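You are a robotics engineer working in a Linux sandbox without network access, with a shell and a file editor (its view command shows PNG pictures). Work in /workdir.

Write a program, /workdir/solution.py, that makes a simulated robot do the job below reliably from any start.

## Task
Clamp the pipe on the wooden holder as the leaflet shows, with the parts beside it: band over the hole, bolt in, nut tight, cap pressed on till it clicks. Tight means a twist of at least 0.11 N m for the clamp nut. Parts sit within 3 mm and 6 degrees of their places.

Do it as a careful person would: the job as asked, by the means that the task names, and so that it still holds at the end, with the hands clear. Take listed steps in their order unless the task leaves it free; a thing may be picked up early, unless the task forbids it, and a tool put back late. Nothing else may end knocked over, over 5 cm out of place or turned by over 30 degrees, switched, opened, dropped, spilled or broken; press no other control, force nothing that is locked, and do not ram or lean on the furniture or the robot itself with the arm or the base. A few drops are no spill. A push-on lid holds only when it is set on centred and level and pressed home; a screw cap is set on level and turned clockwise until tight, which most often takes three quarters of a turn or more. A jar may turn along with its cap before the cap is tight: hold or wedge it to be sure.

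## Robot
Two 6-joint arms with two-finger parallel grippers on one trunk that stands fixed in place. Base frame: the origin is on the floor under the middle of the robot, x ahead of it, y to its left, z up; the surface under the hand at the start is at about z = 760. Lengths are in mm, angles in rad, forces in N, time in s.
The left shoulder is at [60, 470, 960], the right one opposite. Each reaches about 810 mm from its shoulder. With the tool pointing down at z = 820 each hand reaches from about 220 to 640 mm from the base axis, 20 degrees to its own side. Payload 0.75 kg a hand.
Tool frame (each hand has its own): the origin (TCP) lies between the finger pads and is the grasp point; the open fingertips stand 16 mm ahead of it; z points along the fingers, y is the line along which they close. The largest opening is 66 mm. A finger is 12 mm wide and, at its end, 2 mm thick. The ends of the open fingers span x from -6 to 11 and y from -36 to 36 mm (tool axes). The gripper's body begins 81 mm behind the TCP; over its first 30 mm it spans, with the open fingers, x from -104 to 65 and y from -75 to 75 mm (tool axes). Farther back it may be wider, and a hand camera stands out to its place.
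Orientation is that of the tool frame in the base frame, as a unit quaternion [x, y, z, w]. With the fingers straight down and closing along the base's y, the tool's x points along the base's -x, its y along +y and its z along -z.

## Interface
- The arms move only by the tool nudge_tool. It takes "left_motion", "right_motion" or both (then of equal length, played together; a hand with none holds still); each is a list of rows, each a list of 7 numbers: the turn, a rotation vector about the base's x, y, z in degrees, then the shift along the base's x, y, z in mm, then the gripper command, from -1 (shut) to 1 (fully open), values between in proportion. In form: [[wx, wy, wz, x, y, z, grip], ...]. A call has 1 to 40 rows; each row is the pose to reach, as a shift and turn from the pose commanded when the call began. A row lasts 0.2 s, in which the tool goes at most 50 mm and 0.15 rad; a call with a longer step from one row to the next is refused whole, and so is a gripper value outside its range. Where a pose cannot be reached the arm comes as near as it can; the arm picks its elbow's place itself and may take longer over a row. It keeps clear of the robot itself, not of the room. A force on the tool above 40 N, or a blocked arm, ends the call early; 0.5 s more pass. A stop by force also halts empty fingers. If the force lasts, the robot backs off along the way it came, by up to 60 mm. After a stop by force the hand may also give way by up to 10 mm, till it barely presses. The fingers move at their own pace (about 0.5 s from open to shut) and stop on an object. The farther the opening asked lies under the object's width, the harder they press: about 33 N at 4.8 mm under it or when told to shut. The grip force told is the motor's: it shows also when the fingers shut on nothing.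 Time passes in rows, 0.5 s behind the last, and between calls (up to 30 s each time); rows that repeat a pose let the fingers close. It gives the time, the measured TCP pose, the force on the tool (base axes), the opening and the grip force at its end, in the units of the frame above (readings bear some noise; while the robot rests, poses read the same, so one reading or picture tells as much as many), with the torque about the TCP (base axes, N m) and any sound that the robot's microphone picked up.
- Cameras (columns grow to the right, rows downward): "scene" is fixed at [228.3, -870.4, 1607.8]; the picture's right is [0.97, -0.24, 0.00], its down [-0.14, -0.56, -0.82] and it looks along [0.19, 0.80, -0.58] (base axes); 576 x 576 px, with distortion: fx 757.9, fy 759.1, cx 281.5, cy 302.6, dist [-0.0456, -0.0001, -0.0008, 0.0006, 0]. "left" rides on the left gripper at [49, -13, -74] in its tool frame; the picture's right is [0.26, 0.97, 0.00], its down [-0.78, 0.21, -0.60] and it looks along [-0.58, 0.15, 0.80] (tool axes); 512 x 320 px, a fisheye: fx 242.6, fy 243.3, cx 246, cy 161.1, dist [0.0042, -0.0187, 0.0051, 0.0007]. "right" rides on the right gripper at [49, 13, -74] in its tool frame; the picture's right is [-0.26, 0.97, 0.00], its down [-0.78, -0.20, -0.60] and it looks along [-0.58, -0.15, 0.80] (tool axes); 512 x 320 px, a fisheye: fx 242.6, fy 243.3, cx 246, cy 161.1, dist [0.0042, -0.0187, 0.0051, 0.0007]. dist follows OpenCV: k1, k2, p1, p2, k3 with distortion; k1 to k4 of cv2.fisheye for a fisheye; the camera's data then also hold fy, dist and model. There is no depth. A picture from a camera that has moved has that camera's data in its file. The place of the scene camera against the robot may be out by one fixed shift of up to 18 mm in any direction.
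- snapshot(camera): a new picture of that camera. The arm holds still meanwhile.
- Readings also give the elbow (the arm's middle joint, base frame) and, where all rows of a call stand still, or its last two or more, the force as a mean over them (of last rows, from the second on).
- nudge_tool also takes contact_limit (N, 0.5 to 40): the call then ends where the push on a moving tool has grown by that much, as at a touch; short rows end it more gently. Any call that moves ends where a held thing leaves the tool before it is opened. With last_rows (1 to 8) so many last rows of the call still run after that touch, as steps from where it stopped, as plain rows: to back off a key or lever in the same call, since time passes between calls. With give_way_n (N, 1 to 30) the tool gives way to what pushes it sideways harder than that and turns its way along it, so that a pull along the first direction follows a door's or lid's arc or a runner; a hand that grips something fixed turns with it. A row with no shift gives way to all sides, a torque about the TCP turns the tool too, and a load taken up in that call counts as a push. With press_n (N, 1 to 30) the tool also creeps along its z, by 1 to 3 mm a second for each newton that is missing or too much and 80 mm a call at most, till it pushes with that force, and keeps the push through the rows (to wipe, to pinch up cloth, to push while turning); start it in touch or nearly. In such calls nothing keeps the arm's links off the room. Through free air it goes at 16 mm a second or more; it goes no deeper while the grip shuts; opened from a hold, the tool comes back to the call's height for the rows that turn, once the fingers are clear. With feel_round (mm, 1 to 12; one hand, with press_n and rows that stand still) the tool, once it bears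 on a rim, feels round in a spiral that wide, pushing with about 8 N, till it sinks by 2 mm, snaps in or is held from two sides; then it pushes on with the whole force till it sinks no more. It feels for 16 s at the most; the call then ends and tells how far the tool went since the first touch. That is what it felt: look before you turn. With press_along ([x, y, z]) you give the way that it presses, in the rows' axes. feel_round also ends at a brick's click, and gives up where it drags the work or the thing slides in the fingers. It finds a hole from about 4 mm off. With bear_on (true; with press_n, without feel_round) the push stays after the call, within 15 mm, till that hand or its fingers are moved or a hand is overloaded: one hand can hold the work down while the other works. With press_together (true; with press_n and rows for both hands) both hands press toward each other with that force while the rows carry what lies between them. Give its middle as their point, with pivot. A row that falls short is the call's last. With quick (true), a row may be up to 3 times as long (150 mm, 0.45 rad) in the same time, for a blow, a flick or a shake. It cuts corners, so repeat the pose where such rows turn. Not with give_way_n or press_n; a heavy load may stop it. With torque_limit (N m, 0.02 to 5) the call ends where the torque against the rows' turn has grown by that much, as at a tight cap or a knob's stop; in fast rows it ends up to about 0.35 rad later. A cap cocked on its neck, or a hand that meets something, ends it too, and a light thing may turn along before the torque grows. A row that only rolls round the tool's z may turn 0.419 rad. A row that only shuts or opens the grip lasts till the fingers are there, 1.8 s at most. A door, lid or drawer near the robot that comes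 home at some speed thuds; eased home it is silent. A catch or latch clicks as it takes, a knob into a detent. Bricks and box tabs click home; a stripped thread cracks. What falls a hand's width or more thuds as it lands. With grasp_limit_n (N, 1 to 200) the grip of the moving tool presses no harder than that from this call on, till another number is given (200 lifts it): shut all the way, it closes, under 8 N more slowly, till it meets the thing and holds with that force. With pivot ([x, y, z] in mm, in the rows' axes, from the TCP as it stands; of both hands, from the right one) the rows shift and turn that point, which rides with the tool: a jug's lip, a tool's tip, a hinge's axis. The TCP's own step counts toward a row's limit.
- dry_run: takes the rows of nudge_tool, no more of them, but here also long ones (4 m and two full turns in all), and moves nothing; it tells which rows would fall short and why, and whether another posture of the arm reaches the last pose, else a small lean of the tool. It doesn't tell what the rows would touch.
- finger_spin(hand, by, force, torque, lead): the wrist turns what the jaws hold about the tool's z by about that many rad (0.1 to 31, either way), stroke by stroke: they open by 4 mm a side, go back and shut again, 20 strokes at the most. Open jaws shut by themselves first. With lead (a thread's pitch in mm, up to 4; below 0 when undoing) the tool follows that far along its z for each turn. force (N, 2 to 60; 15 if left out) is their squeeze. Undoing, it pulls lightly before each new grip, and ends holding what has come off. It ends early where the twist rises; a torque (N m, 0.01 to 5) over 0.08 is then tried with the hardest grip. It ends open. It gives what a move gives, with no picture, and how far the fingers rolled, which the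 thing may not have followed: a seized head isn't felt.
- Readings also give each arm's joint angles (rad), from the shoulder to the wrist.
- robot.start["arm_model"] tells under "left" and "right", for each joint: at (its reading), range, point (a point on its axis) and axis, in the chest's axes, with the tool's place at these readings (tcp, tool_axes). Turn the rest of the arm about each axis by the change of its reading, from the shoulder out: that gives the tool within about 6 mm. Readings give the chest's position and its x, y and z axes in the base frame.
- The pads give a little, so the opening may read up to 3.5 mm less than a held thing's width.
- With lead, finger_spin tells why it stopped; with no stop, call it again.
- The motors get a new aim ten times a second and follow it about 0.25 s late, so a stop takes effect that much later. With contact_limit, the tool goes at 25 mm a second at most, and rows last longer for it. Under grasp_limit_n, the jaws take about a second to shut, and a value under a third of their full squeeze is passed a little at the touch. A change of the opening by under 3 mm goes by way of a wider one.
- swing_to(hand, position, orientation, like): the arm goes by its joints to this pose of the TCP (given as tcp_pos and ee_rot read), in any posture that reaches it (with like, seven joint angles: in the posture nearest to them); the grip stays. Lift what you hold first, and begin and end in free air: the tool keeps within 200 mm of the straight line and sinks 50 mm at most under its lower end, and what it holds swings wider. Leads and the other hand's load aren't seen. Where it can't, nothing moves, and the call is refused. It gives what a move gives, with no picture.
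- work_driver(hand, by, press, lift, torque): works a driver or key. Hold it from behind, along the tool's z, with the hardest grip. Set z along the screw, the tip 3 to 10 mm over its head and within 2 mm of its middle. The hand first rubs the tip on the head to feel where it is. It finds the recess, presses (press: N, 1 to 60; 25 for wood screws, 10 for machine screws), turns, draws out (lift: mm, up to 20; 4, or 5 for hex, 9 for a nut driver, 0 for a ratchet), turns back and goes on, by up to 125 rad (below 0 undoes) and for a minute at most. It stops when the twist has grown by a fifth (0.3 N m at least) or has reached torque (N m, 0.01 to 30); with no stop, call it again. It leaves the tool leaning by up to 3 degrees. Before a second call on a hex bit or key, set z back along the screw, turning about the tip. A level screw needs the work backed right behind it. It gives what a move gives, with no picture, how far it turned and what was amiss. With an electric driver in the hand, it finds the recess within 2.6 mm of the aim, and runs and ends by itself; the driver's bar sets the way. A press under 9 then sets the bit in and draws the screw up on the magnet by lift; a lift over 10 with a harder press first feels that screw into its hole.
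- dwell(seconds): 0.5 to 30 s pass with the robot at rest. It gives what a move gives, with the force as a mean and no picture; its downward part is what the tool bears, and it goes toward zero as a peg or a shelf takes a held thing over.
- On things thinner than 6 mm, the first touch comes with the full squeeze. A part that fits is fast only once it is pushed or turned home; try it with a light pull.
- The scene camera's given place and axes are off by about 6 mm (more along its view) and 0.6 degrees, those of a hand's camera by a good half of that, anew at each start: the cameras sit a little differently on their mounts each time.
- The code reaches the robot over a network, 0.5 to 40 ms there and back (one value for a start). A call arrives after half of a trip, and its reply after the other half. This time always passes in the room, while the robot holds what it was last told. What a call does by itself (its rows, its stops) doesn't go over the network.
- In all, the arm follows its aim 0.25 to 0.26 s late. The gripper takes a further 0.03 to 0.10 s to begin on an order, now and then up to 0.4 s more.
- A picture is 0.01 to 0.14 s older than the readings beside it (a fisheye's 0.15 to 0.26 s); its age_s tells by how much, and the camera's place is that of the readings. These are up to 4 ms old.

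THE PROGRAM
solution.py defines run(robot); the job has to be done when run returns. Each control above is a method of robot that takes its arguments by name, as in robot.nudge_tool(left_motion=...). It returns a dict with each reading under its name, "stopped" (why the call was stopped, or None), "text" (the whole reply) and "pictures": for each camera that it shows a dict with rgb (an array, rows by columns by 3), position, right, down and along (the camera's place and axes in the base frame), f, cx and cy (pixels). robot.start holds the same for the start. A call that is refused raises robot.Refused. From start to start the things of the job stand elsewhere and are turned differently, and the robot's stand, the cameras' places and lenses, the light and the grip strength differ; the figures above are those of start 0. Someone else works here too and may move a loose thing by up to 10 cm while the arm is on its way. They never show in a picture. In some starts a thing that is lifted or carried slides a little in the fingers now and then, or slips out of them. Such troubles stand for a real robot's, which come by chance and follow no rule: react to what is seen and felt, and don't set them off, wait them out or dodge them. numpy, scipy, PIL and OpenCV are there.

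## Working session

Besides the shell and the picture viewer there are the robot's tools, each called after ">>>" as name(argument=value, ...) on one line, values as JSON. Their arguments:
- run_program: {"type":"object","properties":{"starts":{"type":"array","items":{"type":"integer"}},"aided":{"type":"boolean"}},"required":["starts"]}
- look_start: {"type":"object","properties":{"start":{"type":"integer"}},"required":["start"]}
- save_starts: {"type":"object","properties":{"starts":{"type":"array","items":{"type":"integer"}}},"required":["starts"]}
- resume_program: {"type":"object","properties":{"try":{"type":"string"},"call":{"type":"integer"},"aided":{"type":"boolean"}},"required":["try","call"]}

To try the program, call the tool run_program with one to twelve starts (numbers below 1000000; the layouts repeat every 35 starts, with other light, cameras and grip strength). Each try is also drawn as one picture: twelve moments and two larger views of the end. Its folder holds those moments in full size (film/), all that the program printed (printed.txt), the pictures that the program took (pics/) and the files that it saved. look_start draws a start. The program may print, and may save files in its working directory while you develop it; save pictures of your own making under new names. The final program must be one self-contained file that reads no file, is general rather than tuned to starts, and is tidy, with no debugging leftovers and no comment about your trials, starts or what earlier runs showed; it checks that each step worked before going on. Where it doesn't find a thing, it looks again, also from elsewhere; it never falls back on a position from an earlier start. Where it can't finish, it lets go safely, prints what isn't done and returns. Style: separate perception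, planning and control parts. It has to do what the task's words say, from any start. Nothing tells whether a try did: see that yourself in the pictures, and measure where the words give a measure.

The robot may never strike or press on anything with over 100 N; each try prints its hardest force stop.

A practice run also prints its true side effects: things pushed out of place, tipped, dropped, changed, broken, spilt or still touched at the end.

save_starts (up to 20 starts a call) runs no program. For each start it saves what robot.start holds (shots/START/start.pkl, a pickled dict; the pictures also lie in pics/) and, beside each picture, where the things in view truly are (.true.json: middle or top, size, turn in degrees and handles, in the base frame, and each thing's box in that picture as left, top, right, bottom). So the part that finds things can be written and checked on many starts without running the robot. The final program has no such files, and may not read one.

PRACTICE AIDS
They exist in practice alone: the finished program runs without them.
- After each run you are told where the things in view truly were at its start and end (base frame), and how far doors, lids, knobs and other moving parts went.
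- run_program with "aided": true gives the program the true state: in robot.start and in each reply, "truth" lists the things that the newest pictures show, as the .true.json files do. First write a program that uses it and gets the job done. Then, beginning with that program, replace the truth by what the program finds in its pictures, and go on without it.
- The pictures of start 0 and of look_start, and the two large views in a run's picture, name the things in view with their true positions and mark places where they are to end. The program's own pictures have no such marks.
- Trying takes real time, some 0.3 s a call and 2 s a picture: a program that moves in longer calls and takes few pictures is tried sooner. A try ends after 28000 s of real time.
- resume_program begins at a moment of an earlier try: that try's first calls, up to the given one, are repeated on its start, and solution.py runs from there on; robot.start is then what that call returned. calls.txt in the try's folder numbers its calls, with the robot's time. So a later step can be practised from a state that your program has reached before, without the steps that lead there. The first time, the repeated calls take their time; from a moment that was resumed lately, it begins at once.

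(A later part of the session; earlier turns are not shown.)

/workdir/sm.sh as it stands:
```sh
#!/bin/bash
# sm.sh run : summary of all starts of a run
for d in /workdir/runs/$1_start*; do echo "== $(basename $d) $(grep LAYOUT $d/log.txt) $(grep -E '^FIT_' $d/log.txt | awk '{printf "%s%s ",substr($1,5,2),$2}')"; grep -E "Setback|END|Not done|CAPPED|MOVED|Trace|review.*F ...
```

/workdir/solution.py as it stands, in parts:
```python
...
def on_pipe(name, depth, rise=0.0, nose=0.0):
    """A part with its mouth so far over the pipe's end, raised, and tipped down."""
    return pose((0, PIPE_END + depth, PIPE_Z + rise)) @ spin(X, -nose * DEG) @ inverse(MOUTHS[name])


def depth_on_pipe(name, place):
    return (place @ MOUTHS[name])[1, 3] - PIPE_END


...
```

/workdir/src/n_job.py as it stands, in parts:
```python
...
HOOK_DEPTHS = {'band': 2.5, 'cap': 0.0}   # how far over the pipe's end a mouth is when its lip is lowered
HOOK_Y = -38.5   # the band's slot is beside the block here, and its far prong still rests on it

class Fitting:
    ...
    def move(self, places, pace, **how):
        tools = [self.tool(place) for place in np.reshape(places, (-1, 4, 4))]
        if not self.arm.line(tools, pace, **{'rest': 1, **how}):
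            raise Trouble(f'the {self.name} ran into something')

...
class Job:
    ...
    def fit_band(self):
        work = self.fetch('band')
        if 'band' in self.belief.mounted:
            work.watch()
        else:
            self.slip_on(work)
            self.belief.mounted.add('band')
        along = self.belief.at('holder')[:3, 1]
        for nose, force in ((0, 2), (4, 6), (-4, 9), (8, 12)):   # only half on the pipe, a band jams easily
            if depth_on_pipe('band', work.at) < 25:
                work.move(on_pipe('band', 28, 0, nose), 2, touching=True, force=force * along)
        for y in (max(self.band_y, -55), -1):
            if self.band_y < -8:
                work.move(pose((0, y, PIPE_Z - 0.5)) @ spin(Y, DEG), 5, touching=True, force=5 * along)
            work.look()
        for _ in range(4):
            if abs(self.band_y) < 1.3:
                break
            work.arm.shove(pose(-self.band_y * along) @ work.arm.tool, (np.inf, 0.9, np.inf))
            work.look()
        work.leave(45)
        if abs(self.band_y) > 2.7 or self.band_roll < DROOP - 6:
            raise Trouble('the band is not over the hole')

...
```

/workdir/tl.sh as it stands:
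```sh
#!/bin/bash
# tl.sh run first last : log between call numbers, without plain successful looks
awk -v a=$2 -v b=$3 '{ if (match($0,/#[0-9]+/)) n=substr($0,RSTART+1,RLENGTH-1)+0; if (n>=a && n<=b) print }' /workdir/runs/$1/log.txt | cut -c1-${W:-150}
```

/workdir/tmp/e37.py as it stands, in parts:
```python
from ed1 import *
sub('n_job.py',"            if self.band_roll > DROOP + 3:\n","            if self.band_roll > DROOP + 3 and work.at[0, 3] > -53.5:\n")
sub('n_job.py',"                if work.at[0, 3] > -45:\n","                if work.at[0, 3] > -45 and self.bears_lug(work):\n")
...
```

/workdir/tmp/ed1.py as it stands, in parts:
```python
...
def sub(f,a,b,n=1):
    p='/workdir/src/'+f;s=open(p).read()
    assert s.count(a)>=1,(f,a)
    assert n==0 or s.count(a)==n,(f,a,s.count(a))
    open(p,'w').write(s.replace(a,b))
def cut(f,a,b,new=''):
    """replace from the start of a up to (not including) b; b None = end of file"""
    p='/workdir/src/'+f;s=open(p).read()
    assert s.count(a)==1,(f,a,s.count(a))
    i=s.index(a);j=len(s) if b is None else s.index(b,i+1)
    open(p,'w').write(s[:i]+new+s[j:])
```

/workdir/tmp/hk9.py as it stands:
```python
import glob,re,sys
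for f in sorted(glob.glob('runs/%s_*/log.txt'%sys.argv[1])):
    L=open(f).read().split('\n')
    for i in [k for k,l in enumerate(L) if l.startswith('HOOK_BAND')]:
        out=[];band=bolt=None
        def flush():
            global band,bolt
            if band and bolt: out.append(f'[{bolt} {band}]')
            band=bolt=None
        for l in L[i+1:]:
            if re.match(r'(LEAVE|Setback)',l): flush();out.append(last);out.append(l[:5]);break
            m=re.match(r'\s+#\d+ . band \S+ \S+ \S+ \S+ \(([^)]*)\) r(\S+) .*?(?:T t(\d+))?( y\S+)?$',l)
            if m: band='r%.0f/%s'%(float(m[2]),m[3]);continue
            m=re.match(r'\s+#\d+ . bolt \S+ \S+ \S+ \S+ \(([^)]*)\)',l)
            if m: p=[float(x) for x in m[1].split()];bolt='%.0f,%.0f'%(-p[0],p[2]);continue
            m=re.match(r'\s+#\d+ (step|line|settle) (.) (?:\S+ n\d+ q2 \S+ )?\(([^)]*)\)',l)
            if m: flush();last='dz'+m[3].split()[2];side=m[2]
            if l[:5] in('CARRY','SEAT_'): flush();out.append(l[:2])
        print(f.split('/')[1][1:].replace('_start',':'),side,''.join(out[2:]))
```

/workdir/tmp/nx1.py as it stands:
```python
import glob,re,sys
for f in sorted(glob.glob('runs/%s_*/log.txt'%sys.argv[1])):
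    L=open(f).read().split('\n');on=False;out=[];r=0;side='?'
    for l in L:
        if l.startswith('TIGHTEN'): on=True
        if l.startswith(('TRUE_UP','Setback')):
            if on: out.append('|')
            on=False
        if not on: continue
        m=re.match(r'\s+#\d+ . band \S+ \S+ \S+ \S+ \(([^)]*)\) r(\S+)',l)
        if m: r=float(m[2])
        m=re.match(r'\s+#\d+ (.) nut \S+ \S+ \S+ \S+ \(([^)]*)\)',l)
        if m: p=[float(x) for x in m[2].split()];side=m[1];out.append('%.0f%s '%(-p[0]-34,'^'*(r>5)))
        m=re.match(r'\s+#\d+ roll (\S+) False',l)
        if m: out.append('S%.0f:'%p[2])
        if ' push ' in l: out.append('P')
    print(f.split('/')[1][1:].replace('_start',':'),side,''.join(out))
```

>>> run_program(starts=[65,66,58,47,43,70,42,57,171,170], aided=true)

```text
start 65: the program ran to its end; ended at 731 s after 391 calls; force stops 0; side effects: none; picture: runs/037_start65/film.png
truly, at the start (base frame, mm): steel band clamp middle [568.0, -111.0, 773.0], turned -126.0 degrees; short carriage bolt middle [407.0, 152.0, 775.0], turned 91.0 degrees; clamp nut middle [356.0, 50.0, 764.0], turned 28.0 degrees; white end cap middle [440.0, -123.0, 773.0], turned 93.0 degrees; tall socket middle [394.0, 250.0, 792.0], turned -85.0 degrees; clamp leaflet middle [668.0, 157.0, 854.0], turned -102.0 degrees
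truly, at the end (base frame, mm): steel band clamp middle [500.0, 109.0, 810.0], turned -90.0 degrees; short carriage bolt middle [482.0, 109.0, 813.0], turned 173.0 degrees; clamp nut middle [482.0, 109.0, 821.0], turned -7.0 degrees; white end cap middle [516.0, 36.0, 810.0], turned 0.0 degrees; tall socket middle [394.0, 250.0, 792.0], turned -85.0 degrees; spare repair clamp sprung half middle [426.0, -581.0, 990.0], turned to 16.4 degrees (shut 0.0, open 60.0); spare repair clamp middle [420.0, -582.0, 965.0], turned -80.0 degrees; steel parts dish middle [620.0, -590.0, 981.0], turned -90.0 degrees
truly, parts that move: spare repair clamp sprung half turns from 0 (shut) to 60 (open) degrees: 16.4 at the start, 16.4 to 16.4 on the way, 16.4 at the end; blue bleed cock turns from 0 (shut) to 90 (open) degrees: 0 at the start, 0 to 0 on the way, 0 at the end

start 66: the program ran to its end; ended at 671 s after 415 calls; force stops 0; side effects: none; picture: runs/037_start66/film.png
truly, at the start (base frame, mm): steel band clamp middle [521.0, -162.0, 773.0], turned -75.0 degrees; short carriage bolt middle [354.0, -247.0, 775.0], turned 52.0 degrees; clamp nut middle [350.0, 53.0, 764.0], turned -156.0 degrees; white end cap middle [323.0, -301.0, 773.0], turned 162.0 degrees; tall socket middle [350.0, 100.0, 792.0], turned -107.0 degrees; spare repair clamp sprung half middle [376.0, -681.0, 990.0], turned to 16.4 degrees (shut 0.0, open 60.0); spare repair clamp middle [370.0, -682.0, 965.0], turned -80.0 degrees; clamp leaflet middle [614.0, 89.0, 854.0], turned -87.0 degrees; steel parts dish middle [570.0, -690.0, 981.0], turned -90.0 degrees
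truly, at the end (base frame, mm): steel band clamp middle [450.0, 10.0, 810.0], turned -90.0 degrees; short carriage bolt middle [432.0, 10.0, 813.0], turned 84.0 degrees; clamp nut middle [432.0, 10.0, 821.0], turned -100.0 degrees; white end cap middle [466.0, -64.0, 810.0], turned 180.0 degrees; tall socket middle [350.0, 100.0, 792.0], turned -107.0 degrees; spare repair clamp sprung half middle [376.0, -681.0, 990.0], turned to 16.4 degrees (shut 0.0, open 60.0); spare repair clamp middle [370.0, -682.0, 965.0], turned -80.0 degrees
truly, parts that move: spare repair clamp sprung half turns from 0 (shut) to 60 (open) degrees: 16.4 at the start, 16.4 to 16.4 on the way, 16.4 at the end; blue bleed cock turns from 0 (shut) to 90 (open) degrees: 0 at the start, 0 to 0 on the way, 0 at the end; red supply valve lever turns from 0 (shut) to 90 (open) degrees: 0 at the start, 0 to 0 on the way, 0 at the end

start 58: the program ran to its end; ended at 736 s after 420 calls; force stops 1, the hardest at 40 N; side effects: none; picture: runs/037_start58/film.png
truly, at the start (base frame, mm): steel band clamp middle [456.0, -101.0, 773.0], turned -87.0 degrees; short carriage bolt middle [367.0, -28.0, 775.0], turned -142.0 degrees; clamp nut middle [352.0, 138.0, 764.0], turned 145.0 degrees; white end cap middle [573.0, -155.0, 773.0], turned -39.0 degrees; tall socket middle [436.0, 15.0, 792.0], turned -61.0 degrees
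truly, at the end (base frame, mm): steel band clamp middle [500.0, 59.0, 810.0], turned -90.0 degrees; short carriage bolt middle [482.0, 59.0, 813.0], turned -97.0 degrees; clamp nut middle [482.0, 59.0, 821.0], turned 82.0 degrees; white end cap middle [516.0, -14.0, 810.0], turned 180.0 degrees; spare repair clamp sprung half middle [426.0, -631.0, 990.0], turned to 16.4 degrees (shut 0.0, open 60.0); spare repair clamp middle [420.0, -632.0, 965.0], turned -80.0 degrees; carriage bolt middle [389.0, -747.0, 968.0], turned 120.0 degrees; tall socket middle [436.0, 15.0, 792.0], turned -61.0 degrees; clamp leaflet middle [653.0, 187.0, 854.0], turned -73.0 degrees
truly, parts that move: spare repair clamp sprung half turns from 0 (shut) to 60 (open) degrees: 16.4 at the start, 16.4 to 16.4 on the way, 16.4 at the end; blue bleed cock turns from 0 (shut) to 90 (open) degrees: 0 at the start, 0 to 0 on the way, 0 at the end

start 47: the program ran to its end; ended at 904 s after 517 calls; force stops 0; side effects: none; picture: runs/037_start47/film.png
truly, at the start (base frame, mm): steel band clamp middle [453.0, -127.0, 773.0], turned -118.0 degrees; short carriage bolt middle [363.0, -140.0, 775.0], turned 133.0 degrees; clamp nut middle [392.0, -3.0, 764.0], turned -109.0 degrees; white end cap middle [504.0, -221.0, 773.0], turned 3.0 degrees; tall socket middle [394.0, 65.0, 792.0], turned -120.0 degrees; spare repair clamp sprung half middle [426.0, -631.0, 990.0], turned to 16.4 degrees (shut 0.0, open 60.0); spare repair clamp middle [420.0, -632.0, 965.0], turned -80.0 degrees
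truly, at the end (base frame, mm): steel band clamp middle [500.0, 61.0, 810.0], turned -90.0 degrees; short carriage bolt middle [482.0, 61.0, 813.0], turned 84.0 degrees; clamp nut middle [482.0, 61.0, 821.0], turned -81.0 degrees; white end cap middle [516.0, -14.0, 810.0], turned 180.0 degrees; spare repair clamp sprung half middle [426.0, -631.0, 990.0], turned to 16.4 degrees (shut 0.0, open 60.0); spare repair clamp middle [420.0, -632.0, 965.0], turned -80.0 degrees; tall socket middle [394.0, 65.0, 792.0], turned -120.0 degrees; carriage bolt middle [389.0, -747.0, 968.0], turned 120.0 degrees
truly, parts that move: spare repair clamp sprung half turns from 0 (shut) to 60 (open) degrees: 16.4 at the start, 16.4 to 16.4 on the way, 16.4 at the end

start 43: the program ran to its end; ended at 708 s after 410 calls; force stops 0; side effects: none; picture: runs/037_start43/film.png
truly, at the start (base frame, mm): steel band clamp middle [570.0, -87.0, 773.0], turned -78.0 degrees; short carriage bolt middle [374.0, 14.0, 775.0], turned 40.0 degrees; clamp nut middle [429.0, -68.0, 764.0], turned 140.0 degrees; white end cap middle [483.0, -275.0, 773.0], turned -179.0 degrees; tall socket middle [299.0, 93.0, 792.0], turned -64.0 degrees; clamp leaflet middle [635.0, 149.0, 854.0], turned -70.0 degrees
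truly, at the end (base frame, mm): steel band clamp middle [450.0, 60.0, 810.0], turned -90.0 degrees; short carriage bolt middle [432.0, 60.0, 813.0], turned 83.0 degrees; clamp nut middle [432.0, 60.0, 821.0], turned 34.0 degrees; white end cap middle [466.0, -14.0, 810.0], turned 180.0 degrees; spare repair clamp middle [370.0, -632.0, 965.0], turned -80.0 degrees; tall socket middle [299.0, 93.0, 792.0], turned -64.0 degrees; steel parts dish middle [570.0, -640.0, 981.0], turned -90.0 degrees; carriage bolt middle [339.0, -747.0, 968.0], turned 120.0 degrees; 3/8 inch hex nut middle [338.0, -744.0, 968.0], turned 120.0 degrees; clamp leaflet middle [635.0, 149.0, 854.0], turned -70.0 degrees
truly, parts that move: spare repair clamp sprung half turns from 0 (shut) to 60 (open) degrees: 16.4 at the start, 16.4 to 16.4 on the way, 16.4 at the end; blue bleed cock turns from 0 (shut) to 90 (open) degrees: 0 at the start, 0 to 0 on the way, 0 at the end; red supply valve lever turns from 0 (shut) to 90 (open) degrees: 0 at the start, 0 to 0 on the way, 0 at the end; hose connector release collar slides from 0 (shut) to 4 (open) mm: -0 at the start, -0 to -0 on the way, -0 at the end; gauge needle turns from 0 (shut) to 270 (open) degrees: -0 at the start, -0 to -0 on the way, -0 at the end

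start 70: the program ran to its end; ended at 771 s after 440 calls; force stops 0; side effects: none; picture: runs/037_start70/film.png
truly, at the start (base frame, mm): steel band clamp middle [640.0, -91.0, 773.0], turned -96.0 degrees; short carriage bolt middle [359.0, 30.0, 775.0], turned -17.0 degrees; clamp nut middle [435.0, 17.0, 764.0], turned 83.0 degrees; white end cap middle [399.0, -59.0, 773.0], turned -124.0 degrees; tall socket middle [406.0, 157.0, 792.0], turned -107.0 degrees; clamp leaflet middle [693.0, 138.0, 854.0], turned -77.0 degrees
truly, at the end (base frame, mm): steel band clamp middle [500.0, 111.0, 810.0], turned -90.0 degrees; short carriage bolt middle [482.0, 111.0, 813.0], turned -7.0 degrees; clamp nut middle [482.0, 111.0, 821.0], turned 53.0 degrees; white end cap middle [516.0, 36.0, 810.0], turned 180.0 degrees; spare repair clamp sprung half middle [426.0, -581.0, 990.0], turned to 16.4 degrees (shut 0.0, open 60.0); spare repair clamp middle [420.0, -582.0, 965.0], turned -80.0 degrees; tall socket middle [406.0, 157.0, 792.0], turned -107.0 degrees; steel parts dish middle [620.0, -590.0, 981.0], turned -90.0 degrees
truly, parts that move: spare repair clamp sprung half turns from 0 (shut) to 60 (open) degrees: 16.4 at the start, 16.4 to 16.4 on the way, 16.4 at the end; blue bleed cock turns from 0 (shut) to 90 (open) degrees: 0 at the start, 0 to 0 on the way, 0 at the end; red supply valve lever turns from 0 (shut) to 90 (open) degrees: 0 at the start, 0 to 0 on the way, 0 at the end; hose connector release collar slides from 0 (shut) to 4 (open) mm: -0 at the start, -0 to -0 on the way, -0 at the end

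start 42: the program ran to its end; ended at 728 s after 421 calls; force stops 0; side effects: none; picture: runs/037_start42/film.png
truly, at the start (base frame, mm): steel band clamp middle [573.0, -161.0, 773.0], turned -100.0 degrees; short carriage bolt middle [350.0, -61.0, 775.0], turned -99.0 degrees; clamp nut middle [375.0, 74.0, 764.0], turned 118.0 degrees; white end cap middle [389.0, -252.0, 773.0], turned 98.0 degrees; tall socket middle [358.0, 144.0, 792.0], turned -120.0 degrees; clamp leaflet middle [605.0, 150.0, 854.0], turned -94.0 degrees
truly, at the end (base frame, mm): steel band clamp middle [450.0, 9.0, 810.0], turned -90.0 degrees; short carriage bolt middle [431.0, 9.0, 813.0], turned -97.0 degrees; clamp nut middle [431.0, 9.0, 821.0], turned 81.0 degrees; white end cap middle [466.0, -64.0, 810.0], turned 180.0 degrees; tall socket middle [358.0, 144.0, 792.0], turned -120.0 degrees; spare repair clamp sprung half middle [376.0, -681.0, 990.0], turned to 16.4 degrees (shut 0.0, open 60.0); spare repair clamp middle [370.0, -682.0, 965.0], turned -80.0 degrees; clamp leaflet middle [605.0, 150.0, 854.0], turned -94.0 degrees
truly, parts that move: spare repair clamp sprung half turns from 0 (shut) to 60 (open) degrees: 16.4 at the start, 16.4 to 16.4 on the way, 16.4 at the end; blue bleed cock turns from 0 (shut) to 90 (open) degrees: 0 at the start, 0 to 0 on the way, 0 at the end; red supply valve lever turns from 0 (shut) to 90 (open) degrees: 0 at the start, 0 to 0 on the way, 0 at the end; gauge needle turns from 0 (shut) to 270 (open) degrees: -0 at the start, -0 to -0 on the way, -0 at the end

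start 57: the program ran to its end; ended at 732 s after 400 calls; force stops 0; side effects: none; picture: runs/037_start57/film.png
truly, at the start (base frame, mm): steel band clamp middle [582.0, -63.0, 773.0], turned -114.0 degrees; short carriage bolt middle [384.0, -29.0, 775.0], turned 55.0 degrees; clamp nut middle [429.0, 35.0, 764.0], turned -87.0 degrees; white end cap middle [476.0, 33.0, 773.0], turned -30.0 degrees; tall socket middle [393.0, 165.0, 792.0], turned -69.0 degrees; clamp leaflet middle [664.0, 186.0, 854.0], turned -85.0 degrees
truly, at the end (base frame, mm): steel band clamp middle [500.0, 159.0, 810.0], turned -90.0 degrees; short carriage bolt middle [482.0, 159.0, 813.0], turned -6.0 degrees; clamp nut middle [482.0, 159.0, 821.0], turned 139.0 degrees; white end cap middle [516.0, 86.0, 810.0], turned 180.0 degrees; spare repair clamp sprung half middle [426.0, -531.0, 990.0], turned to 16.4 degrees (shut 0.0, open 60.0); spare repair clamp middle [420.0, -532.0, 965.0], turned -80.0 degrees; tall socket middle [393.0, 165.0, 792.0], turned -69.0 degrees; steel parts dish middle [620.0, -540.0, 981.0], turned -90.0 degrees
truly, parts that move: spare repair clamp sprung half turns from 0 (shut) to 60 (open) degrees: 16.4 at the start, 16.4 to 16.4 on the way, 16.4 at the end; blue bleed cock turns from 0 (shut) to 90 (open) degrees: 0 at the start, 0 to 0 on the way, 0 at the end

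start 171: the program ran to its end; ended at 674 s after 412 calls; force stops 0; side effects: none; picture: runs/037_start171/film.png
truly, at the start (base frame, mm): steel band clamp middle [521.0, -162.0, 773.0], turned -75.0 degrees; short carriage bolt middle [354.0, -247.0, 775.0], turned 52.0 degrees; clamp nut middle [350.0, 53.0, 764.0], turned -156.0 degrees; white end cap middle [323.0, -301.0, 773.0], turned 162.0 degrees; tall socket middle [350.0, 100.0, 792.0], turned -107.0 degrees; spare repair clamp sprung half middle [376.0, -681.0, 990.0], turned to 16.4 degrees (shut 0.0, open 60.0); spare repair clamp middle [370.0, -682.0, 965.0], turned -80.0 degrees; clamp leaflet middle [614.0, 89.0, 854.0], turned -87.0 degrees; steel parts dish middle [570.0, -690.0, 981.0], turned -90.0 degrees; carriage bolt middle [340.0, -797.0, 968.0], turned 120.0 degrees; 3/8 inch hex nut middle [338.0, -794.0, 968.0], turned 120.0 degrees; small 7/16 inch socket middle [450.0, -830.0, 974.0], turned -90.0 degrees
truly, at the end (base frame, mm): steel band clamp middle [450.0, 9.0, 810.0], turned -90.0 degrees; short carriage bolt middle [431.0, 9.0, 813.0], turned 84.0 degrees; clamp nut middle [431.0, 9.0, 821.0], turned -161.0 degrees; white end cap middle [466.0, -64.0, 810.0], turned 180.0 degrees; tall socket middle [350.0, 100.0, 792.0], turned -107.0 degrees; spare repair clamp sprung half middle [376.0, -681.0, 990.0], turned to 16.4 degrees (shut 0.0, open 60.0); spare repair clamp middle [370.0, -682.0, 965.0], turned -80.0 degrees
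truly, parts that move: spare repair clamp sprung half turns from 0 (shut) to 60 (open) degrees: 16.4 at the start, 16.4 to 16.4 on the way, 16.4 at the end; blue bleed cock turns from 0 (shut) to 90 (open) degrees: 0 at the start, 0 to 0 on the way, 0 at the end; red supply valve lever turns from 0 (shut) to 90 (open) degrees: 0 at the start, 0 to 0 on the way, 0 at the end

start 170: the program ran to its end; ended at 755 s after 385 calls; force stops 0; side effects: none; picture: runs/037_start170/film.png
truly, at the start (base frame, mm): steel band clamp middle [568.0, -111.0, 773.0], turned -126.0 degrees; short carriage bolt middle [407.0, 152.0, 775.0], turned 91.0 degrees; clamp nut middle [356.0, 50.0, 764.0], turned 28.0 degrees; white end cap middle [440.0, -123.0, 773.0], turned 93.0 degrees; tall socket middle [394.0, 250.0, 792.0], turned -85.0 degrees; clamp leaflet middle [668.0, 157.0, 854.0], turned -102.0 degrees; spare repair clamp sprung half middle [426.0, -581.0, 990.0], turned to 16.4 degrees (shut 0.0, open 60.0); spare repair clamp middle [420.0, -582.0, 965.0], turned -80.0 degrees
truly, at the end (base frame, mm): steel band clamp middle [500.0, 109.0, 810.0], turned -90.0 degrees; short carriage bolt middle [482.0, 109.0, 813.0], turned 173.0 degrees; clamp nut middle [482.0, 109.0, 821.0], turned -11.0 degrees; white end cap middle [516.0, 36.0, 810.0], turned 0.0 degrees; tall socket middle [394.0, 250.0, 792.0], turned -85.0 degrees; spare repair clamp sprung half middle [426.0, -581.0, 990.0], turned to 16.4 degrees (shut 0.0, open 60.0); spare repair clamp middle [420.0, -582.0, 965.0], turned -80.0 degrees; carriage bolt middle [389.0, -697.0, 968.0], turned 120.0 degrees; 3/8 inch hex nut middle [388.0, -694.0, 968.0], turned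 120.0 degrees; steel parts dish middle [620.0, -590.0, 981.0], turned -90.0 degrees
truly, parts that move: spare repair clamp sprung half turns from 0 (shut) to 60 (open) degrees: 16.4 at the start, 16.4 to 16.4 on the way, 16.4 at the end
```

```bash
cd /workdir; cp tmp/solution_035_good.py solution.py; cp -r src tmp/src_037; ./sm.sh 037; ./py tmp/nx1.py '037'; ./py tmp/hk9.py 037 | cut -c1-220; ./py tmp/nu1.py 037 | cut -c1-200
```

```text
== 037_start170 LAYOUT 30 [517.3, 109.7] BA#55 BO#127 NU#208 CA#344 
END calls 385 wall 846 cpu 33 mem 225 {'nudge_tool': (254, 695), 'snapshot': (131, 118)}
== 037_start171 LAYOUT 31 [467.29999999999995, 9.700000000000003] BA#30 BO#76 NU#164 CA#370 
END calls 412 wall 827 cpu 34 mem 194 {'nudge_tool': (279, 661), 'snapshot': (133, 130)}
== 037_start42 LAYOUT 7 [467.29999999999995, 9.700000000000003] BA#31 BO#73 NU#153 CA#363 
  MOVED cap [389.0, -252.0, 773.0] -> [369.0, -165.0, 773.0] 103.0 0 at #364
END calls 421 wall 869 cpu 35 mem 193 {'nudge_tool': (283, 693), 'snapshot': (138, 139)}
== 037_start43 LAYOUT 8 [467.29999999999995, 59.7] BA#31 BO#79 NU#168 CA#349 
  #349 review {'band': np.True_, 'bolt': np.True_, 'nut': np.False_}
  MOVED cap [483.0, -275.0, 773.0] -> [407.0, -262.0, 773.0] -172.0 0 at #351
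END calls 410 wall 870 cpu 33 mem 194 {'nudge_tool': (270, 699), 'snapshot': (140, 136)}
== 037_start47 LAYOUT 12 [517.3, 59.7] BA#30 BA#54 BA#89 BO#174 NU#291 CA#475 
Setback: the band slipped out of the fingers.
  #54 review {'band': np.False_}
Setback: the band slipped out of the fingers.
  #89 review {'band': np.False_}
  #475 review {'band': np.True_, 'bolt': np.True_, 'nut': np.False_}
END calls 517 wall 1010 cpu 40 mem 194 {'nudge_tool': (347, 815), 'snapshot': (170, 155)}
== 037_start57 LAYOUT 22 [517.3, 159.7] BA#31 BO#103 NU#207 CA#359 
  MOVED bolt [384.0, -29.0, 775.0] -> [368.0, 42.0, 775.0] 54.0 0 at #105
END calls 400 wall 882 cpu 32 mem 194 {'nudge_tool': (265, 721), 'snapshot': (135, 128)}
== 037_start58 LAYOUT 23 [517.3, 59.7] BA#31 BA#78 BO#109 NU#191 CA#377 
  #67 nudge_tool: stopped in row 5 (right hand): the force on the tool passed its limit at 40 N (the readings 
Setback: the band ran into something.
  #377 review {'band': np.True_, 'bolt': np.True_, 'nut': np.False_}
END calls 420 wall 846 cpu 32 mem 196 {'nudge_tool': (285, 690), 'snapshot': (135, 122)}
== 037_start65 LAYOUT 30 [517.3, 109.7] BA#54 BO#128 NU#205 CA#351 
END calls 391 wall 861 cpu 33 mem 224 {'nudge_tool': (256, 710), 'snapshot': (135, 118)}
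== 037_start66 LAYOUT 31 [467.29999999999995, 9.700000000000003] BA#30 BO#73 NU#152 CA#375 
  #375 review {'band': np.True_, 'bolt': np.True_, 'nut': np.False_}
END calls 415 wall 830 cpu 32 mem 195 {'nudge_tool': (282, 671), 'snapshot': (133, 125)}
== 037_start70 LAYOUT 0 [517.3, 109.7] BA#33 BO#109 BO#204 NU#253 CA#399 
Setback: the bolt is not home.
END calls 440 wall 917 cpu 36 mem 194 {'nudge_tool': (290, 743), 'snapshot': (150, 136)}
37:170 l 0 -0 0 1 1 2 2 S58:0 0 |
37:171 l 1 1 4 7 1 1 4 2 1 2 1 1 S58:1 1 |
37:42 l 1 4 0 2 0 1 1 3 3 1 1 0 S57:1 1 |
37:43 l 1 1 1 2 2 2 1 S58:-0 -0 |
37:47 l 0 0 -0 0 0 0 1 1 0 1 1 0 S58:0 0 |
37:57 l 3 2 2 2 3 4 3 0 S57:0 0 |
37:58 l 1 1 1 0 2 2 2 1 2 2 1 S58:0 1 |
37:65 l 1 2 1 2 2 3 4 PS58:-0 0 |
37:66 l 1 2 5 2 2 2 3 1 2 2 1 1 1 PS58:1 0 |
37:70 l 0 0 1 2 2 2 3 S58:0 0 |
37:170 l [50,31 r-6/5][50,39 r3/4][42,38 r3/2]CA[44,42 r7/9][43,38 r3/3]SE[40,38 r3/3]dz1.7LEAVE
37:171 r [50,29 r-6/5][50,40 r1/4][42,40 r8/5]CA[40,41 r9/7][40,38 r4/3]SE[41,38 r4/2]dz0.2LEAVE
37:42 l [51,32 r-6/5][50,40 r4/4][42,42 r9/8]CA[42,41 r7/6][44,40 r8/3]SE[42,41 r7/6]dz1.2LEAVE
37:43 l [50,32 r-4/5][50,38 r3/2][40,37 r2/0]CA[42,42 r9/7][42,41 r8/6][42,38 r3/2]SE[40,38 r2/1]dz0.6LEAVE
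37:47 l [51,31 r-3/5][50,39 r6/3][44,40 r7/5]CA[45,42 r10/7][44,38 r5/2]SE[41,40 r7/4]dz0.3LEAVE
37:57 l [52,32 r-5/6][51,40 r7/4][40,40 r7/4]CA[40,40 r8/6][40,39 r5/5]SE[40,40 r6/6]dz-0.4LEAVE
37:58 l [50,30 r-6/5][51,38 r2/1][41,41 r8/5]CA[42,42 r9/6][42,40 r5/4]SE[41,41 r7/6]dz0.5LEAVE
37:65 l [52,31 r-6/5][49,41 r5/7][42,40 r8/6]CA[44,42 r7/7][45,40 r4/4]SE[42,38 r1/2]dz1.6LEAVE
37:66 r [51,32 r-6/5][50,39 r3/3][42,40 r5/5]CA[40,41 r8/6][40,39 r6/3]SE[40,38 r3/2]dz0.4LEAVE
37:70 l [50,32 r-6/5][50,40 r9/5][41,43 r13/10]CA[42,42 r15/9][42,41 r12/8][43,39 r12/5][44,40 r12/5]SE[38,42 r13/9]dz1.9LEAVE
037_start170  l miss 1.8 -1.3 2.6 Fz 5 z 68.6 | roll d(-2.8 -1.7 0.4) Fz -1 tilt 2 1 E 1.8 0.7 0.3 OK
037_start171  l miss 0.8 -1.1 4.1 Fz 2 z 70.2 | roll d(-2.3 -1.4 1.4) Fz 0 tilt 1 2 E 1.0 -0.2 1.7 OK
037_start42   l miss 1.5 -1.9 3.1 Fz 7 z 69.3 | roll d(-4.8 -1.7 1.3) Fz -0 tilt 0 3 E 1.3 -0.1 0.3 OK
037_start43   l miss 1.3 -1.5 4.0 Fz 6 z 69.7 | roll d(-2.6 -3.2 2.8) Fz 0 tilt 0 1 E 0.9 -0.0 1.1 OK
037_start47   l miss -0.1 0.0 2.1 Fz 5 z 67.6 | roll d(-3.8 -2.0 0.7) Fz 3 tilt 0 3 E 1.5 0.7 -0.4 OK
037_start57   l miss 0.4 -0.3 2.3 Fz 3 z 66.8 | roll d(-2.2 -2.0 0.5) Fz -1 tilt 1 1 E 0.4 -0.0 -0.5 OK
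037_start58   l miss 1.9 -1.2 4.3 Fz 7 z 72.2 | roll d(-3.8 -0.8 0.0) Fz -1 tilt 1 4 E 2.4 -0.1 1.9 OK
037_start65   l miss 1.3 -1.2 2.7 Fz 6 z 68.5 | roll d(-2.2 -0.7 0.0) Fz -2 tilt 1 0 E 2.3 0.7 0.4 OK
037_start66   l miss 1.3 -1.0 3.5 Fz 3 z 69.0 | roll d(-2.9 -0.1 -0.2) Fz -1 tilt 0 4 E 2.2 -1.1 1.6 OK
037_start70   l miss 1.4 -1.3 3.7 Fz 6 z 69.7 | roll d(-2.0 -1.5 0.1) Fz -0 tilt 1 3 E 1.6 -0.0 1.2 OK
```

```bash
cd /workdir; W=175 ./tl.sh 037_start58 44 108
```

```text
  #44 step r (-0.1 -0.5 0.8)(0.5 -0.0 0.2) F(-6 -3 4) tip(-41.8 -182.1 12.0)
  #49 settle r False n5 q2 1.75 (0.6 -1.4 1.7)(-1.3 -0.4 -0.3) F(-0 -0 -1)
  #50 set_gap r 31.3 f 32.9
  #52 r band ok 0.42 n170 d2.6/1 (-46.4 -160.4 49.7) r-11.3 y1 E(1.2 -0.9 -0.5) T t10 y2 slip(-2 1 2 0 -0 -1)
SLIP_ON  #52 t126
  #54 r band ok 0.32 n167 d1.4/1 (-2.4 -134.9 60.4) r-0.6 y-1 E(-0.1 -2.0 -0.8) T t14 y0 slip(-1 1 3 0 -0 -1)
  #57 l holder ok 0.43 n338 d2.7/1 
  #56 r band ok 0.28 n165 d0.7/2 (-1.6 -133.9 61.0) r0.8 y-1 E(0.7 -1.0 0.2) T t14 y0 slip(-0 1 3 1 1 -1)
  #57 l band ok 0.34 n236 d0.6/1 (-1.4 -134.1 61.4) r0.8 y-1 E(0.9 -1.3 0.6) T t14 y0 slip(0 1 3 1 1 -0)
  #58 line r (-0.5 -1.8 -1.4)(-0.5 -0.0 0.2) F(-9 -8 -1) tip(-0.5 -151.1 60.9)
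  #59 r band ok 0.27 n155 d0.2/1 (-1.6 -127.9 62.0) r0.9 y-1 E(0.7 -0.9 1.1) T t15 y0 slip(0 1 4 1 2 -1)
  #60 l band ok 0.32 n228 d0.8/0 (-1.4 -127.8 61.4) r1.3 y-1 E(0.9 -0.8 0.7) T t15 y0 slip(0 1 3 1 2 -0)
  #62 settle r True n2 q2 1.13 (1.4 -1.5 0.5)(-0.3 0.8 0.3) F(2 1 -1)
  #63 line r (0.5 -1.6 0.4)(-0.2 -0.2 0.3) F(-1 0 3) tip(1.4 -125.0 43.5)
  #64 r band ok 0.25 n166 d1.2/4 (-0.4 -103.0 47.8) r-0.5 y-1 E(0.9 -0.9 -1.3) T t1 y0 slip(0 1 2 -3 2 -1)
  #65 l band ok 0.32 n216 d0.9/2 (-0.2 -103.3 48.5) r0.7 y-1 E(1.1 -1.3 -0.3) T t1 y0 slip(0 1 2 -1 3 -1)
  #66 line r (0.8 -3.0 -1.5)(-0.7 0.1 0.2) F(-5 -6 2) tip(1.9 -113.8 42.1)
  #67 nudge_tool: stopped in row 5 (right hand): the force on the tool passed its limit at 40 N (the readings are from after the stop); the commanded pose is now the measured 
  #67 line r (1.8 -34.0 -1.0)(-1.5 0.4 0.9) F(4 2 4) tip(2.5 -110.6 42.1)
Setback: the band ran into something.
FREE_HANDS  #67 t165
TAKE_STOCK band #72 t181
  #74 l band ok 0.34 n223 d0.4/0 (0.0 -89.4 49.3) r-2.7 y0 E(1.3 -2.7 -0.4) T t2 y0
  #76 l band ok 0.40 n144 d0.3/0 (-0.0 -88.1 49.3) r-2.4 y0 E(1.3 -1.4 -0.4) T t2 y0
  #78 l band ok 0.39 n223 d0.6/2 (-0.1 -87.6 49.3) r-0.9 y0 E(1.2 -1.0 0.0) T t2 y0
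  #78 review {'band': np.True_}
FIT_BAND  #78 t195
  #78 plan band ('right', 22, False)
PICK right band #78 t195
  #82 r holder ok 0.41 n132 d2.7/0 
  #82 r band ok 0.35 n207 d0.2/0 (-0.1 -87.5 49.3) r-1.1 y0 E(1.2 -0.9 -0.0) T t2 y0
  #84 r band ok 0.31 n199 d0.9/0 (-0.1 -87.8 49.3) r-1.3 y0 E(1.2 -1.2 -0.0) T t2 y0
  #87 r band ok 0.30 n170 d0.4/0 (-0.1 -87.9 49.3) r-1.4 y0 E(1.2 -1.3 -0.1) T t2 y0
  #89 settle r True n2 q2 1.22 (1.5 -1.0 -0.3)(0.0 -0.2 -0.3) F(4 3 -1)
  #90 step r (0.8 -0.9 0.1)(0.6 -0.3 -0.0) F(-1 0 3) tip(1.4 -110.2 44.8)
  #91 settle r True n1 q2 1.23 (-0.2 -0.8 -0.0)(0.1 -0.5 -0.1) F(5 2 -1)
  #92 set_gap r 31.6 f 33.2
  #94 line r (-0.8 1.1 0.8)(0.2 -0.4 0.0) F(-7 -9 1) tip(0.2 -75.5 44.8)
  #95 r band ok 0.32 n162 d1.1/2 (-0.7 -53.7 52.1) r-1.1 y-0 E(0.6 -0.9 1.8) T t1 y0 slip(-0 -0 1 1 -2 0)
  #96 l band ok 0.32 n210 d1.3/1 (-0.8 -53.0 51.3) r-1.7 y-0 E(0.5 -0.3 0.9) T t1 y0 slip(-0 0 0 1 -2 -0)
  #97 line r (-0.4 1.5 2.3)(0.2 -0.6 -0.3) F(-11 -14 2) tip(-0.0 -21.3 46.1)
  #98 r band ok 0.32 n163 d0.6/1 (-0.4 1.7 51.3) r0.6 y0 E(0.9 0.4 0.4) T t2 y0 slip(-0 0 1 1 -2 0)
  #99 l band ok 0.37 n212 d0.3/0 (-0.5 1.7 51.1) r0.8 y0 E(0.8 0.4 0.3) T t2 y0 slip(-0 0 1 1 -2 0)
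  #100 step r (0.3 1.7 -0.0)(-0.2 -0.1 -0.1) F(3 2 -1) tip(0.6 -20.5 45.3)
  #101 step r (0.3 2.8 -0.4)(-0.6 -0.3 -0.5) F(14 12 -1) tip(0.4 -21.0 44.9)
  #102 step r (0.3 2.6 -0.6)(-1.3 -0.6 -0.5) F(9 10 -2) tip(0.3 -22.3 44.7)
  #103 r band ok 0.27 n163 d0.4/0 (-0.3 0.0 50.1) r0.3 y-0 E(1.0 -0.2 0.1) T t2 y0 slip(0 0 0 2 -2 0)
  #104 l band ok 0.38 n214 d0.2/1 (-0.2 -0.0 50.3) r0.4 y-0 E(1.1 -0.3 0.4) T t2 y0 slip(0 0 1 2 -2 0)
LEAVE  #104 t247
  #108 r band ok 0.29 n202 d0.4/1 (-0.0 -0.1 49.4) r-5.9 y-0 E(1.4 -0.4 -0.3) T t5 y0
```

```bash
cd /workdir; W=150 ./tl.sh 037_start47 38 90 | head -60; grep -l "limit at" runs/03*/log.txt
```

```text
  #40 r band ok 0.30 n169 d0.9/0 (-51.2 -195.7 15.9) r-9.7 y-29 E(-0.6 -0.4 -0.2) T t11 y-28
  #41 settle r True n1 q2 1.12 (-0.2 -0.7 0.8)(0.2 -0.1 -0.0) F(-7 -8 -1)
  #42 step r (-0.6 -0.2 3.8)(0.1 -0.0 0.2) F(-10 -10 8) tip(-39.2 -174.9 14.9)
  #44 settle r True n2 q2 1.13 (0.6 1.1 0.2)(0.9 -0.8 0.3) F(8 8 1)
  #45 set_gap r 31.2 f 33.3
Setback: the band slipped out of the fingers.
FREE_HANDS  #46 t116
TAKE_STOCK band #48 t121
  #50 l band ok 0.21 n229 d0.9/0 (-0.2 -41.1 49.1) r-7.5 y0 E(43.3 143.6 34.0) T t11 y-32
  #52 l band ok 0.17 n162 d1.3/0 (-0.2 -41.3 49.1) r-30.2 y-0 E(45.3 143.4 28.0) T t11 y-32
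  #54 l band ok 0.24 n165 d0.6/2 (-0.1 -39.7 49.3) r-37.1 y0 E(46.4 145.0 26.6) T t11 y-32
  #54 review {'band': np.False_}
FIT_BAND  #54 t136
LOCATE band #54 t136
  #64 r holder NO 0.00 n0 d0.0/0 
  #66 find band 0.63 ('(-44 -194 16)', 'T', '(-59 -185 13)') n5
INSPECT band #66 t163
  #68 r band ok 0.32 n213 d2.4/1 (-46.0 -193.2 15.7) r-9.3 y-32 E(-0.0 -0.2 -0.3) T t11 y-32
  #68 inspect 1.08
  #68 plan band ('right', 27, '(-153 -328 15)')
PICK right band #68 t170
  #71 r band ok 0.32 n169 d1.3/0 (-46.3 -193.8 15.7) r-9.3 y-32 E(-0.3 -0.8 -0.3) T t11 y-32
  #73 r band ok 0.38 n172 d0.5/0 (-46.5 -193.7 15.7) r-9.3 y-32 E(-0.5 -0.7 -0.3) T t11 y-32
  #76 r band ok 0.35 n167 d1.1/0 (-46.4 -193.5 15.7) r-9.3 y-32 E(-0.4 -0.5 -0.3) T t11 y-32
  #77 step r (-0.1 -0.4 -0.1)(-0.3 0.1 0.4) F(-7 -6 3) tip(-32.9 -173.5 10.9)
  #78 set_gap r 31.4 f 32.9
  #80 r band ok 0.39 n152 d1.5/3 (-47.5 -193.3 49.8) r-10.4 y-30 E(0.2 0.2 -0.3) T t9 y-30 slip(-1 0 1 2 0 2)
PUT_DOWN right #80 t186
  #81 nudge_tool: stopped in row 16 (right hand): the held thing left the tool; the commanded pose is now the measured one
Setback: the band slipped out of the fingers.
FREE_HANDS  #81 t191
TAKE_STOCK band #83 t195
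  #85 l band ok 0.19 n229 d0.8/2 (-0.2 -41.1 49.1) r-5.5 y0 E(69.2 188.5 34.6) T t11 y-54
  #87 l band ok 0.22 n158 d1.1/0 (-0.2 -33.5 49.1) r-34.7 y-0 E(71.9 196.2 27.0) T t11 y-54
  #89 l band ok 0.24 n166 d0.7/1 (-0.2 -34.7 49.2) r-36.3 y0 E(72.2 195.0 26.8) T t11 y-54
  #89 review {'band': np.False_}
FIT_BAND  #89 t210
LOCATE band #89 t210
runs/031_start152/log.txt
runs/033_start40/log.txt
runs/034_start58/log.txt
runs/037_start58/log.txt
```

```bash
cd /workdir; grep -n "PIPE_END\b.*=\|BAND_[A-Z]* *[,=]\|NOSES *=" src/c_models.py src/i_grasp.py | head; grep -n -A8 "^def on_pipe\|^def depth_on_pipe" src/*.py | cut -c1-160; for r in 031_start152 033_start40 034_start58; do echo == $r; grep -B5 -A12 -m1 "limit at" runs/$r/log.txt | grep -v "^FREE\|^TAKE\|holder" | cut -c1-140 | head -11; done
```

```text
src/c_models.py:55:PIPE_Z, PIPE_END, BLOCK_Z, BOARD_Z = 50.0, -79.2, 37.0, 17.5
src/c_models.py:72:    Cylinder(13.6, PIPE_END, 70, ON_PIPE @ ALONG_Y, PALE, rims=(True, False)),
src/c_models.py:86:BAND_Z, DROOP = 49.3, -5.4   # how the loose band hangs: its height, and its lugs' fall in degrees
src/i_grasp.py:65:NOSES = {'band': 13, 'cap': 19}   # by how many degrees a mouth is tipped down to be hooked over the pipe
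src/c_models.py:134:def on_pipe(name, depth, rise=0.0, nose=0.0):
src/c_models.py-135-    """A part with its mouth so far over the pipe's end, raised, and tipped down."""
src/c_models.py-136-    return pose((0, PIPE_END + depth, PIPE_Z + rise)) @ spin(X, -nose * DEG) @ inverse(MOUTHS[name])
src/c_models.py-137-
src/c_models.py-138-
src/c_models.py:139:def depth_on_pipe(name, place):
src/c_models.py-140-    return (place @ MOUTHS[name])[1, 3] - PIPE_END
src/c_models.py-141-
src/c_models.py-142-
src/c_models.py-143-def is_on_pipe(name, place, depth):
src/c_models.py-144-    """Whether a part is in line with the pipe, and so far over its end."""
src/c_models.py-145-    mouth = place @ MOUTHS[name]
src/c_models.py-146-    return depth_on_pipe(name, place) > depth and np.hypot(mouth[0, 3], mouth[2, 3] - PIPE_Z) < 6 \
src/c_models.py-147-        and mouth[1, 1] > np.cos(16 * DEG)
== 031_start152
  #84 settle r True n1 q2 1.19 (0.2 -0.5 0.8)(-1.4 -0.5 -0.1) F(-2 -1 -0)
  #85 line r (0.5 -2.4 -0.2)(-0.3 -0.2 0.3) F(0 -1 5) tip(1.2 -126.0 41.4)
  #86 r band ok 0.35 n165 d1.6/3 (-0.2 -103.9 50.6) r-0.4 y-0 E(0.1 -0.0 1.5) T t8 y1 slip(-0 1 2 -2 -1 -2)
  #87 l band NO 0.23 n225 d0.0/0 (-0.2 -103.9 50.6) r-0.4 y-0 E(0.1 -0.0 1.5) T t8 y1 slip(-0 1 2 -2 -1 -2)
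  #88 nudge_tool: stopped in row 5 (right hand): the force on the tool passed its limit at 40 N (the readings are from after the stop); the 
  #88 line r (2.6 -47.4 -1.4)(0.7 -0.5 1.7) F(5 1 4) tip(2.7 -124.9 39.8)
Setback: the band ran into something.
  #95 l band ok 0.27 n198 d0.9/0 (-0.1 -102.4 49.2) r7.7 y0 E(0.4 0.3 1.4) T t8 y1
  #97 l band ok 0.32 n49 d0.6/0 (-0.0 -102.6 49.3) r7.3 y-0 E(0.4 0.1 1.3) T t8 y1
  #99 l band ok 0.30 n226 d1.3/1 (-0.0 -101.2 49.2) r8.2 y-0 E(0.4 1.5 1.5) T t8 y1
  #99 review {'band': np.True_}
== 033_start40
  #438 step r (1.1 -12.9 -0.2)(0.5 -2.6 -0.1) F(4 -3 3) tip(2.5 -42.1 33.5)
  #439 step r (0.5 -11.4 -0.4)(1.4 -0.2 1.3) F(-7 -10 8) tip(1.8 -40.6 33.3)
  #440 r band ok 0.32 n133 d0.3/2 (-0.8 -9.4 52.1) r-2.3 y1 E(0.5 3.1 -0.5) T t8 y1 slip(-0 -6 5 2 12 -1)
  #441 l band NO 0.13 n180 d0.0/0 (-0.8 -9.4 52.1) r-2.3 y1 E(0.5 3.1 -0.5) T t8 y1 slip(-0 -6 5 2 12 -1)
LEAVE  #441 t993
  #444 nudge_tool: stopped in row 7 (right hand): the force on the tool passed its limit at 40 N (the readings are from after the stop); the
  #445 r band ok 0.28 n101 d1.2/2 (-0.0 -22.4 49.4) r9.7 y-0 E(1.5 -0.7 1.1) T t5 y0
  #446 l band ok 0.23 n178 d0.7/2 (-0.1 -21.7 49.3) r8.0 y-0 E(1.4 0.0 0.5) T t5 y0
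Setback: the band is not over the hole.
  #452 r band ok 0.45 n180 d0.7/2 (0.2 -21.6 49.4) r3.3 y-0 E(1.5 0.1 -0.6) T t5 y0
  #452 r bolt ok 0.40 n34 d2.2/1 (-49.6 -20.5 38.1) t0 y-0 E(1.6 -0.7 0.1) T t0 y91
== 034_start58
  #60 settle r True n1 q2 1.21 (0.2 -0.6 -0.7)(0.0 0.7 0.4) F(-1 -1 -2)
  #61 line r (1.5 -0.1 0.8)(-0.1 -0.3 0.1) F(0 1 4) tip(3.2 -124.0 42.4)
  #62 r band ok 0.29 n156 d1.3/3 (0.4 -102.5 48.9) r-0.7 y-1 E(0.7 -1.6 -0.4) T t1 y1 slip(0 0 3 -3 5 -1)
  #63 l band ok 0.33 n223 d0.3/1 (0.4 -102.6 49.1) r-0.4 y-0 E(0.7 -1.8 0.0) T t1 y1 slip(0 0 3 -2 5 -0)
  #64 line r (1.2 -4.8 -0.9)(-0.7 -0.0 0.6) F(-14 -13 8) tip(2.8 -116.5 41.1)
  #65 nudge_tool: stopped in row 4 (right hand): the force on the tool passed its limit at 40 N (the readings are from after the stop); the 
  #65 line r (1.6 -39.1 -0.7)(-1.3 0.3 0.5) F(4 3 3) tip(2.8 -115.7 40.9)
Setback: the band ran into something.
  #72 l band ok 0.36 n228 d0.4/1 (0.0 -94.4 49.3) r-1.2 y-0 E(1.3 -1.7 -0.0) T t2 y0
  #74 l band ok 0.45 n117 d0.6/0 (-0.1 -93.1 49.2) r0.3 y0 E(1.2 -0.4 0.3) T t2 y0
  #76 l band ok 0.39 n224 d0.5/0 (-0.1 -92.7 49.3) r0.1 y0 E(1.2 -0.1 0.3) T t2 y0
```

```bash
cd /workdir/tmp; cat > e39.py <<'EOF'
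from ed1 import *
cut('n_job.py',"        for nose, force in ((0, 2), (4, 6), (-4, 9), (8, 12)):","        for y in (max(self.band_y, -55), -1):",
'''        for depth, (nose, force) in itertools.product((28, 42), WIGGLE):
            if depth_on_pipe('band', work.at) < 0.88 * depth:
                work.move(on_pipe('band', depth, 0, nose), 2, touching=True, force=force * along)
''')
sub('n_job.py',"HOOK_Y = -38.5 ","WIGGLE = ((0, 2), (4, 6), (-4, 9), (8, 12))   # tilts and pushes that free a band jammed half on the pipe\nHOOK_Y = -38.5 ")
EOF
python3 e39.py; cd ..; python3 build.py; python3 lint.py | grep -v "unknown attribute"; sed -n '/def fit_band/,/def fit_bolt/p' solution.py | head -30; cp solution.py tmp/solution_038.py; cp -r src tmp/src_038
```

```text
unused globals ['run']
unused methods []
unused attrs []
lines 2955 longest 119
    def fit_band(self):
        work = self.fetch('band')
        if 'band' in self.belief.mounted:
            work.watch()
        else:
            self.slip_on(work)
            self.belief.mounted.add('band')
        along = self.belief.at('holder')[:3, 1]
        for depth, (nose, force) in itertools.product((28, 42), WIGGLE):
            if depth_on_pipe('band', work.at) < 0.88 * depth:
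                work.move(on_pipe('band', depth, 0, nose), 2, touching=True, force=force * along)
        for y in (max(self.band_y, -55), -1):
            if self.band_y < -8:
                work.move(pose((0, y, PIPE_Z - 0.5)) @ spin(Y, DEG), 5, touching=True, force=5 * along)
            work.look()
        for _ in range(4):
            if abs(self.band_y) < 1.3:
                break
            work.arm.shove(pose(-self.band_y * along) @ work.arm.tool, (np.inf, 0.9, np.inf))
            work.look()
        work.leave(45)
        if abs(self.band_y) > 2.7 or self.band_roll < DROOP - 6:
            raise Trouble('the band is not over the hole')

    # ---- the bolt ----
    # The loose band's lower lug lies on the block, so that the bolt's head cannot get under it
    # there. The band is therefore pushed to the block's edge, hooked from below, and brought back.

    def fit_bolt(self):
```

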